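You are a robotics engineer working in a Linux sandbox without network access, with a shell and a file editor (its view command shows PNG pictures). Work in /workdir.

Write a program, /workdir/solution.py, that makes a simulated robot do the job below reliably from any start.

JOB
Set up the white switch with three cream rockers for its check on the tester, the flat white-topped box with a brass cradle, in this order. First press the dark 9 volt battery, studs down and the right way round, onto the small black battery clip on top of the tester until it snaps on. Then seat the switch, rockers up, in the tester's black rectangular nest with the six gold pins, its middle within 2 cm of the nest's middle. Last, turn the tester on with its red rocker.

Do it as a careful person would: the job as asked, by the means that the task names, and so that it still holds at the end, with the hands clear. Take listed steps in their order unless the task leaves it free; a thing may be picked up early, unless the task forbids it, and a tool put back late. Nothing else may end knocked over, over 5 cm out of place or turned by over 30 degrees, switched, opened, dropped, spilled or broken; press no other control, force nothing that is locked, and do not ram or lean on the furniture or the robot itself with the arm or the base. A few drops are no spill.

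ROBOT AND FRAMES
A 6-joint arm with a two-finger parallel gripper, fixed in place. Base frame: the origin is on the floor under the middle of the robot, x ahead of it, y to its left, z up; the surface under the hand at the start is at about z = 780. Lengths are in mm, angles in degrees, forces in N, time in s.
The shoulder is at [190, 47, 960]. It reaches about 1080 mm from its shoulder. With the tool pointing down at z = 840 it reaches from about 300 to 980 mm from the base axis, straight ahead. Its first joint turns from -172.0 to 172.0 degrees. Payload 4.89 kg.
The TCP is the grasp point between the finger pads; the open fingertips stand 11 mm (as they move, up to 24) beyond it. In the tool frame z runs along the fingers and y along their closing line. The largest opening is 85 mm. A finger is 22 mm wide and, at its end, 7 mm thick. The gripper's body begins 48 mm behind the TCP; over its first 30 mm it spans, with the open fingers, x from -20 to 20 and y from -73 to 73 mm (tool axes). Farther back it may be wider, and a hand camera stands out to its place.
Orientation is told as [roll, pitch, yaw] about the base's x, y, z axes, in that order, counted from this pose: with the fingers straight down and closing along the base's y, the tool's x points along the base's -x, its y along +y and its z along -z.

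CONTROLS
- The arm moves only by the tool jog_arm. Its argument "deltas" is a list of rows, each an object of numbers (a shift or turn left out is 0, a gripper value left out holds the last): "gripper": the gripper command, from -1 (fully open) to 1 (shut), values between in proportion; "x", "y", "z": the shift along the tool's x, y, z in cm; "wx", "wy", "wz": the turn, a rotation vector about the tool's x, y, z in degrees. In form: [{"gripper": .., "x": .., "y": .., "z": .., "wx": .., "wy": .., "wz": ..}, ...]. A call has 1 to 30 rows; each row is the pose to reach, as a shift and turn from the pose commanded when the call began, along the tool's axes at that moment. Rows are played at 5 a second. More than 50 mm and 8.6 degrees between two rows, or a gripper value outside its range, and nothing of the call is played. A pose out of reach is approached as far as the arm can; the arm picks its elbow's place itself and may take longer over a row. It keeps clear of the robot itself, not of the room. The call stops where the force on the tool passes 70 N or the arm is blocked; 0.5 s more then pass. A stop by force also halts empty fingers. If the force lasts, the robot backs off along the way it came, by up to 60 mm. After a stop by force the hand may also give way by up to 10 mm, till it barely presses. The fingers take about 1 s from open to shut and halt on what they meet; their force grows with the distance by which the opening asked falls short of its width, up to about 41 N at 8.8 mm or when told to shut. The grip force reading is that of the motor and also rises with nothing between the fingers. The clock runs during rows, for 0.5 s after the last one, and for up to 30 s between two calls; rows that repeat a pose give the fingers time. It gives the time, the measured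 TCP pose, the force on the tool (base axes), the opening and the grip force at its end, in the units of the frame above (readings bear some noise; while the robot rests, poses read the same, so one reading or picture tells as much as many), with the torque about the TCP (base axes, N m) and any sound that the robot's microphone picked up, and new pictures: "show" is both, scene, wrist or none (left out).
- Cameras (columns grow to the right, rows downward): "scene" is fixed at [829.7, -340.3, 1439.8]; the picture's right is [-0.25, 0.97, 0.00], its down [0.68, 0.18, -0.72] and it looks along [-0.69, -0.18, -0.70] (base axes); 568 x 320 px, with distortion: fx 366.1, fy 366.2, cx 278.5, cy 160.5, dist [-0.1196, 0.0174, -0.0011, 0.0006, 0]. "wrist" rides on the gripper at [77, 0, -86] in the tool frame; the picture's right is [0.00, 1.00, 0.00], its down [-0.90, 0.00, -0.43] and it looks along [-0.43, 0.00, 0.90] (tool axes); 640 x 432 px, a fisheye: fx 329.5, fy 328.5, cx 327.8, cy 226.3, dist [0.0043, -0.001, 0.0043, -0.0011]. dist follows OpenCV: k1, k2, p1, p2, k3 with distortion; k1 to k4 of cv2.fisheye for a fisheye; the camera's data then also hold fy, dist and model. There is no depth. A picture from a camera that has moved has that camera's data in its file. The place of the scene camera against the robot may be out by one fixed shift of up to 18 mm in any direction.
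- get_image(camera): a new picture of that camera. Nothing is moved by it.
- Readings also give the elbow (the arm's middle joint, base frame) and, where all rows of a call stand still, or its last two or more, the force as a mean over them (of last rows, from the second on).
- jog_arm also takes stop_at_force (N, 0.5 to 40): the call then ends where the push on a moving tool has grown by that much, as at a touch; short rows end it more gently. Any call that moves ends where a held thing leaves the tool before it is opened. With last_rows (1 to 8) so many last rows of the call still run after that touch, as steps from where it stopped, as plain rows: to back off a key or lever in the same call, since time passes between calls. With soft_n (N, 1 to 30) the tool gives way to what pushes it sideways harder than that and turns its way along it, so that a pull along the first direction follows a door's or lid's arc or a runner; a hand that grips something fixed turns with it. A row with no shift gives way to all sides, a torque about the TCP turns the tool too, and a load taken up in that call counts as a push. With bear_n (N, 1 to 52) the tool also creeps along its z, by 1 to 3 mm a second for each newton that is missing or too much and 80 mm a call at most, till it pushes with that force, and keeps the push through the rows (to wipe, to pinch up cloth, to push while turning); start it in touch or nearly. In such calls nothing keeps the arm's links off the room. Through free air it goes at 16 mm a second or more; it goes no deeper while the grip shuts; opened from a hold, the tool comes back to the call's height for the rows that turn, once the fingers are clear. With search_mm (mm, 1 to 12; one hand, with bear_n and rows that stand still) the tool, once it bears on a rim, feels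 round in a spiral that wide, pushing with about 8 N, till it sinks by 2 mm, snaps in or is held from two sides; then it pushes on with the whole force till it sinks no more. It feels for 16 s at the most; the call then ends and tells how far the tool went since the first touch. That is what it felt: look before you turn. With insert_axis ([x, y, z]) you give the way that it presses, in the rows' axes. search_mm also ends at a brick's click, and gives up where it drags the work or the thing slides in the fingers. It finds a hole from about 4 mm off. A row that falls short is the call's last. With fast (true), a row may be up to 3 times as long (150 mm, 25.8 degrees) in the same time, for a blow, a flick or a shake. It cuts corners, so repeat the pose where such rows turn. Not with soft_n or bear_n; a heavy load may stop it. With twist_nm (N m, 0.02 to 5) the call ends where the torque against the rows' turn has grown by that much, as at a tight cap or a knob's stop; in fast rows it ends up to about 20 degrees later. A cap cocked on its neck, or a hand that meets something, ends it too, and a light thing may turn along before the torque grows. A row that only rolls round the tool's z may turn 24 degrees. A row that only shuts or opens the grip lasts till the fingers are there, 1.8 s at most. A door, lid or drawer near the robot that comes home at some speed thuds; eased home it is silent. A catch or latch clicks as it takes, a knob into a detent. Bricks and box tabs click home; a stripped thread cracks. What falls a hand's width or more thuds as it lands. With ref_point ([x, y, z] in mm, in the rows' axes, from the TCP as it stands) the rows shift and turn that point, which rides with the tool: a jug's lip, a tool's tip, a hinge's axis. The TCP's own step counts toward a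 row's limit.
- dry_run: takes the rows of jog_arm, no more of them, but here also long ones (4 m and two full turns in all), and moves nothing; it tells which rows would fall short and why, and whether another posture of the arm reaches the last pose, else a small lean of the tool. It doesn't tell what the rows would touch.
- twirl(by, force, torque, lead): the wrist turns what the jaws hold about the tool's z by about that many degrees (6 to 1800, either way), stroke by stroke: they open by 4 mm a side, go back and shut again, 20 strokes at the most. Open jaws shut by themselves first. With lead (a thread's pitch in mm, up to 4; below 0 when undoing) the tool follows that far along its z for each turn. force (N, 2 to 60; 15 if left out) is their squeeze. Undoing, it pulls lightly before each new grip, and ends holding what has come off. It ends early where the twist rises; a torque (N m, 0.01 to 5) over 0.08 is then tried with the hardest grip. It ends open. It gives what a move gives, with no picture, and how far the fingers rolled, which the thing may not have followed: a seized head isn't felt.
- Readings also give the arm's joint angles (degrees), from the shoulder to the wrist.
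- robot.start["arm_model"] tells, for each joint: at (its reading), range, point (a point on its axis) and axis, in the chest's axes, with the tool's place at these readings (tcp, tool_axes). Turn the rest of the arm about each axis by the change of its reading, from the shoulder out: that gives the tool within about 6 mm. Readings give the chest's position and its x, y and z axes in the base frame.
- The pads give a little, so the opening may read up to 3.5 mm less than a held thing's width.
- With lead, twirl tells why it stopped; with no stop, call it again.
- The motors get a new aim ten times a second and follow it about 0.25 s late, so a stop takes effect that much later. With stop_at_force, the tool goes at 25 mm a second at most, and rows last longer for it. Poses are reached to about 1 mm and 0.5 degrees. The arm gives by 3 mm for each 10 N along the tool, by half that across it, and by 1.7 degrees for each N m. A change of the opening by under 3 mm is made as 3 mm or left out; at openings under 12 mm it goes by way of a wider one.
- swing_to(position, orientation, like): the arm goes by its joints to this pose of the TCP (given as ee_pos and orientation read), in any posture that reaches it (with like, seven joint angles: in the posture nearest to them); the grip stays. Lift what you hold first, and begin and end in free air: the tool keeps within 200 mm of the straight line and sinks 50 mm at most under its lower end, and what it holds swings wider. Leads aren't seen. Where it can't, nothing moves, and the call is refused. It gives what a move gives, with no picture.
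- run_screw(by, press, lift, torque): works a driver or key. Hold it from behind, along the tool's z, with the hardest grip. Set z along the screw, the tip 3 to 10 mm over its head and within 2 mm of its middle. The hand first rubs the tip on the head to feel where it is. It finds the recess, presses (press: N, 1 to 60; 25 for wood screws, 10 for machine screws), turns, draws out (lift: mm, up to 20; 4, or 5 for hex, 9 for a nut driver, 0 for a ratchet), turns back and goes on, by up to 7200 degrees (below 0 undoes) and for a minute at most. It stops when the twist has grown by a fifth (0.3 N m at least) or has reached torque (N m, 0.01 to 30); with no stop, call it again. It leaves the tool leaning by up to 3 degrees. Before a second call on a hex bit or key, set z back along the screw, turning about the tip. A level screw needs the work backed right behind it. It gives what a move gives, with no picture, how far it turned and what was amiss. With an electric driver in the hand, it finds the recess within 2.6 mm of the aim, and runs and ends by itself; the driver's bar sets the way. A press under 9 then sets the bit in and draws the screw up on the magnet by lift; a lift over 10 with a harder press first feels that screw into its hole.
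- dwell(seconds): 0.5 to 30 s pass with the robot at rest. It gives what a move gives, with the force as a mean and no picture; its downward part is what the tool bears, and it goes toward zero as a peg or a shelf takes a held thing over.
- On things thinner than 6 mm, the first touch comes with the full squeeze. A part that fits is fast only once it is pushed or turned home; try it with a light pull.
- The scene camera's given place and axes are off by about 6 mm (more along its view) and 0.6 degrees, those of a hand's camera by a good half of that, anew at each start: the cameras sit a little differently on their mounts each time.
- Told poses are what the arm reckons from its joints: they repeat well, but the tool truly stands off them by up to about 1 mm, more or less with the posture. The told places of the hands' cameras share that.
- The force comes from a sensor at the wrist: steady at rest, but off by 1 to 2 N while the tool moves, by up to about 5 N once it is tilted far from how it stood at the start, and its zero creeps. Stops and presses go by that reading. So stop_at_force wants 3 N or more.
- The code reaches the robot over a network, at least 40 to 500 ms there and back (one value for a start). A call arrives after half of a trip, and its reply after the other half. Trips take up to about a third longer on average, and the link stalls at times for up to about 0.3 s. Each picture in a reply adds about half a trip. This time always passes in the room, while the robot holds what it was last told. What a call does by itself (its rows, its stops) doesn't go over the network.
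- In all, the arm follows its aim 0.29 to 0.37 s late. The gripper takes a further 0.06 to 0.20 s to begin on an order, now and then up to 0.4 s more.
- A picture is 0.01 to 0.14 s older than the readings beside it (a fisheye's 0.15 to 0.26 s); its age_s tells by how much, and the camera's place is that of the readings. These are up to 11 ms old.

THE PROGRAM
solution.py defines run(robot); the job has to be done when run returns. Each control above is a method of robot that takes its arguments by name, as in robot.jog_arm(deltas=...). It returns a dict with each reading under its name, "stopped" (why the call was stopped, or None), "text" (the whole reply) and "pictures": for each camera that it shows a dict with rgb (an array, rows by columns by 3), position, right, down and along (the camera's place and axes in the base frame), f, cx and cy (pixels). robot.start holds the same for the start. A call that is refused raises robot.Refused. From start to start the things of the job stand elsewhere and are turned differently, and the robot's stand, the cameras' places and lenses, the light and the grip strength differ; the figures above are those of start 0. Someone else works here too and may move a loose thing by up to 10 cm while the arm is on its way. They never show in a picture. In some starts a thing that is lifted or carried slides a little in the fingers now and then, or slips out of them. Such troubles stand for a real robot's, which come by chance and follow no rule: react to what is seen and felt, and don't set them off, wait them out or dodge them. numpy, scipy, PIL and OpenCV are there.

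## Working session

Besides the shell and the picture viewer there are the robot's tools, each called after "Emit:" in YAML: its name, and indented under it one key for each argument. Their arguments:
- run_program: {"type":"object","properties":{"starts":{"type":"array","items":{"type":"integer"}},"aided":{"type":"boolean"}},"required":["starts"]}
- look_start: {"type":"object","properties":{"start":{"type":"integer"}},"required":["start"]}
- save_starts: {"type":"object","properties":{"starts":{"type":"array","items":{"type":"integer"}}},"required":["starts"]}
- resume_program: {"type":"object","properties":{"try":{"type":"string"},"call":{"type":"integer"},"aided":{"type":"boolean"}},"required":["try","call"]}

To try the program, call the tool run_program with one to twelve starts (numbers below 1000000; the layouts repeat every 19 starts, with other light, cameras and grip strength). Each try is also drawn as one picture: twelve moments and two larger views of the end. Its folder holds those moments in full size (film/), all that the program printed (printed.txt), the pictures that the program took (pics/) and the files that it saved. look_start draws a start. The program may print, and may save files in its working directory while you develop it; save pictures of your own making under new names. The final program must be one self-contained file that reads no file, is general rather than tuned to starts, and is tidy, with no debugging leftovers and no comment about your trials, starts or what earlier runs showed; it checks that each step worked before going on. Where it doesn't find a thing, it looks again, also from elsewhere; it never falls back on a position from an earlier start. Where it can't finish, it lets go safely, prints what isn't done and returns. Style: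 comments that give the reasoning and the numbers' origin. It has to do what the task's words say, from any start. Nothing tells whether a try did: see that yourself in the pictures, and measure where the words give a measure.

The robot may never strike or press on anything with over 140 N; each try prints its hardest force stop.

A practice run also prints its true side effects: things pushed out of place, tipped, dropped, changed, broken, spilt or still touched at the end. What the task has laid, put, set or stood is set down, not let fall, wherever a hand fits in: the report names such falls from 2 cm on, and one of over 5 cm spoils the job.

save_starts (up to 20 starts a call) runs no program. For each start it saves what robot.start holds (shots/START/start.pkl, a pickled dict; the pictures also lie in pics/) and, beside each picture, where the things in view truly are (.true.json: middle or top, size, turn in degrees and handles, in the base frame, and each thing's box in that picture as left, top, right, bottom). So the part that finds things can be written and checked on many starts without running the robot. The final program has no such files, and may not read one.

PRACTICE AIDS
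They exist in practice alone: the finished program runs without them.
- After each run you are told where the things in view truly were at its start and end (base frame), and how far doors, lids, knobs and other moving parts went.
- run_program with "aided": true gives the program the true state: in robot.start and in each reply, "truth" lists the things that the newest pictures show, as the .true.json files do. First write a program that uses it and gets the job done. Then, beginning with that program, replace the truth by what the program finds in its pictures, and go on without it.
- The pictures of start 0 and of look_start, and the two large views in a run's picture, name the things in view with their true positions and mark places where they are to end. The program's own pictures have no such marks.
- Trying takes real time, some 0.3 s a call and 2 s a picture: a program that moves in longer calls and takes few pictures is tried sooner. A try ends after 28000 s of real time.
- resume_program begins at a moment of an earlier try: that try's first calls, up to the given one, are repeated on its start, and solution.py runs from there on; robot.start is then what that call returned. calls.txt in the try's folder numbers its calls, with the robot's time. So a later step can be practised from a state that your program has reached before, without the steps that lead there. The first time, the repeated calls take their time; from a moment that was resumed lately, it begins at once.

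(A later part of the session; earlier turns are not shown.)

View /workdir/dev/a.png

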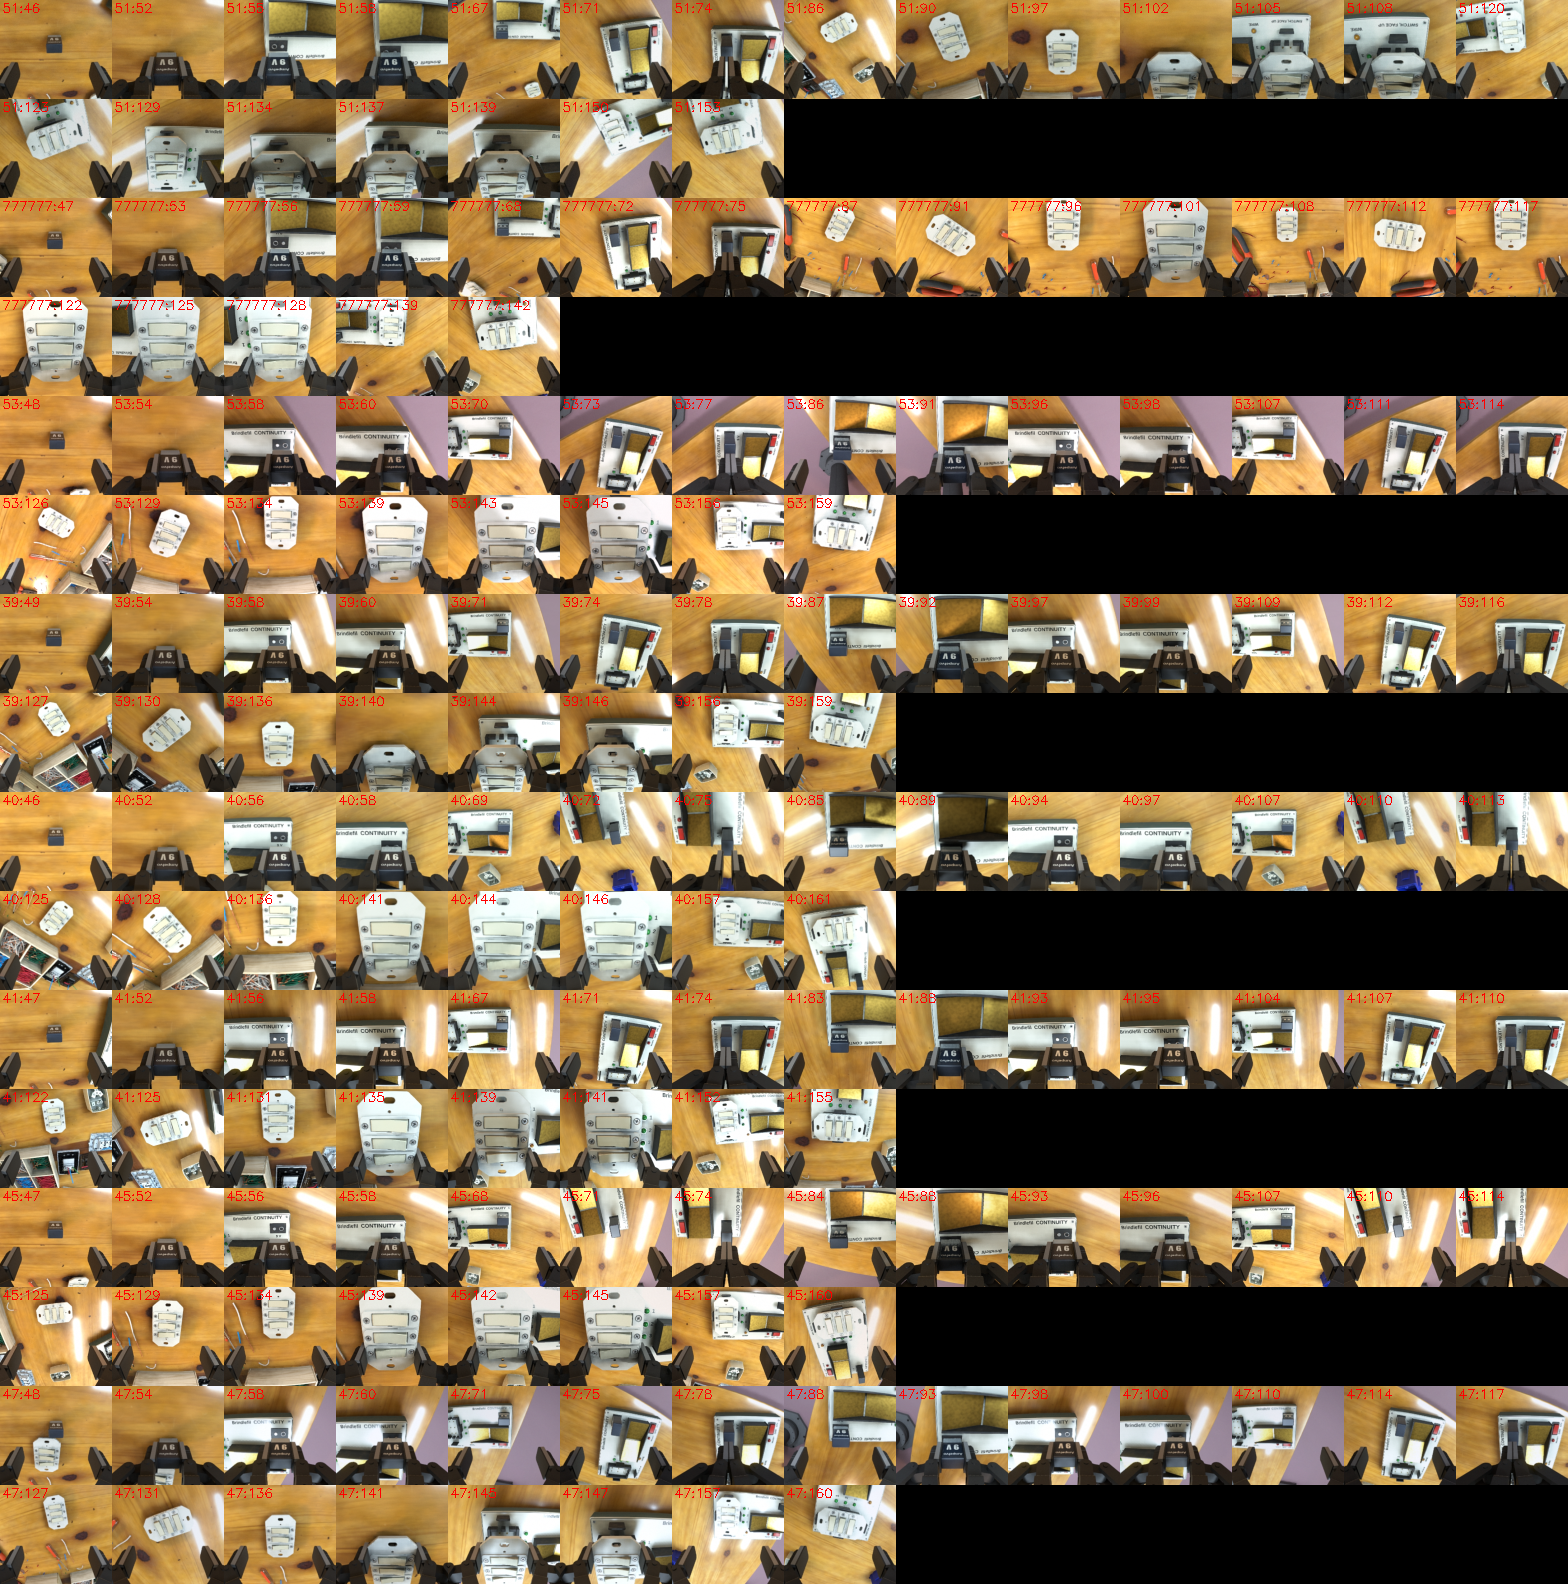

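View /workdir/dev/b.png

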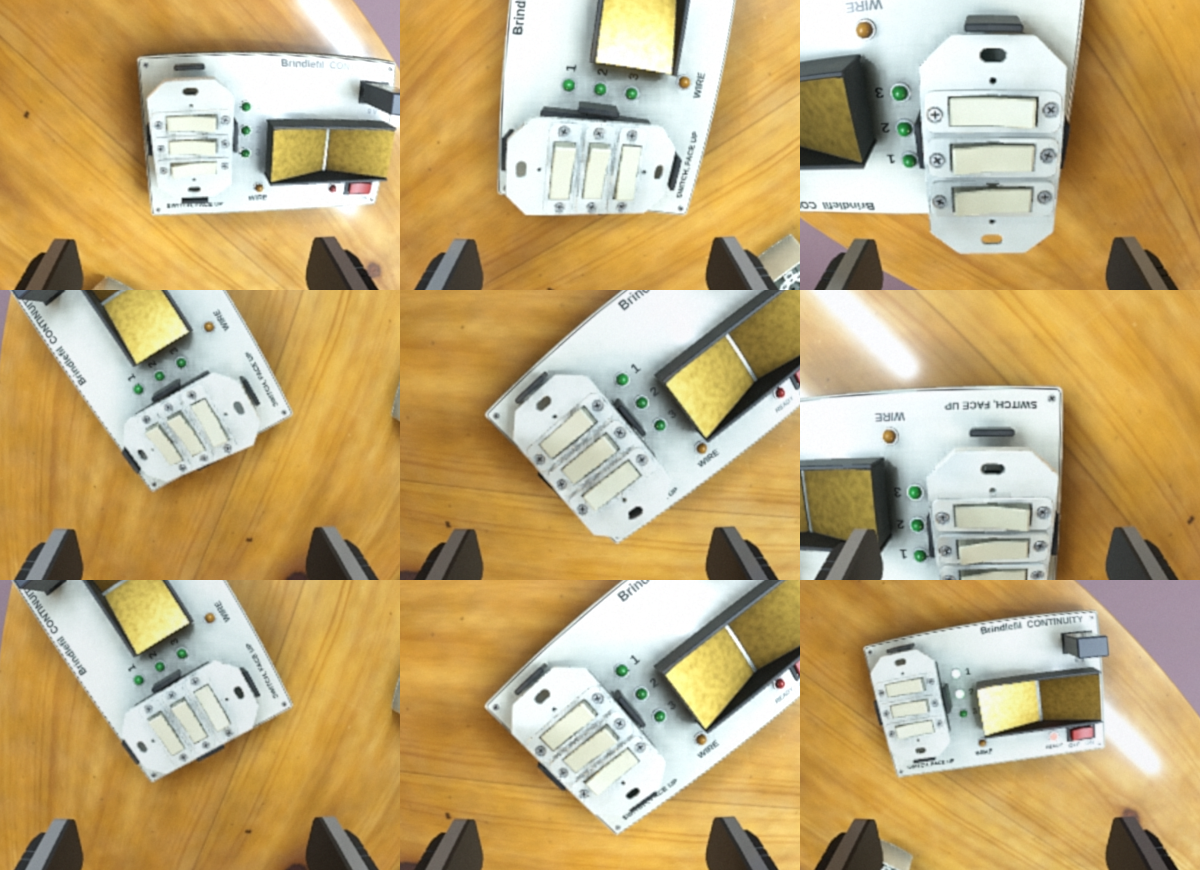

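```bash
cd /workdir && cmp solution.py runs/036_start777777/solution.py && cmp solution.py runs/034_start39/solution.py && echo "identical to the tested file"; python -m py_compile solution.py && wc -l solution.py; grep -nE "DEBUG|INJECT|open\(|pickle|truth|imwrite|sleep" solution.py; grep -niE "#.*(trial|start [0-9]|earlier run|practice)" solution.py; awk 'length > 120' solution.py | wc -l
```

```text
identical to the tested file
1471 solution.py
0
```

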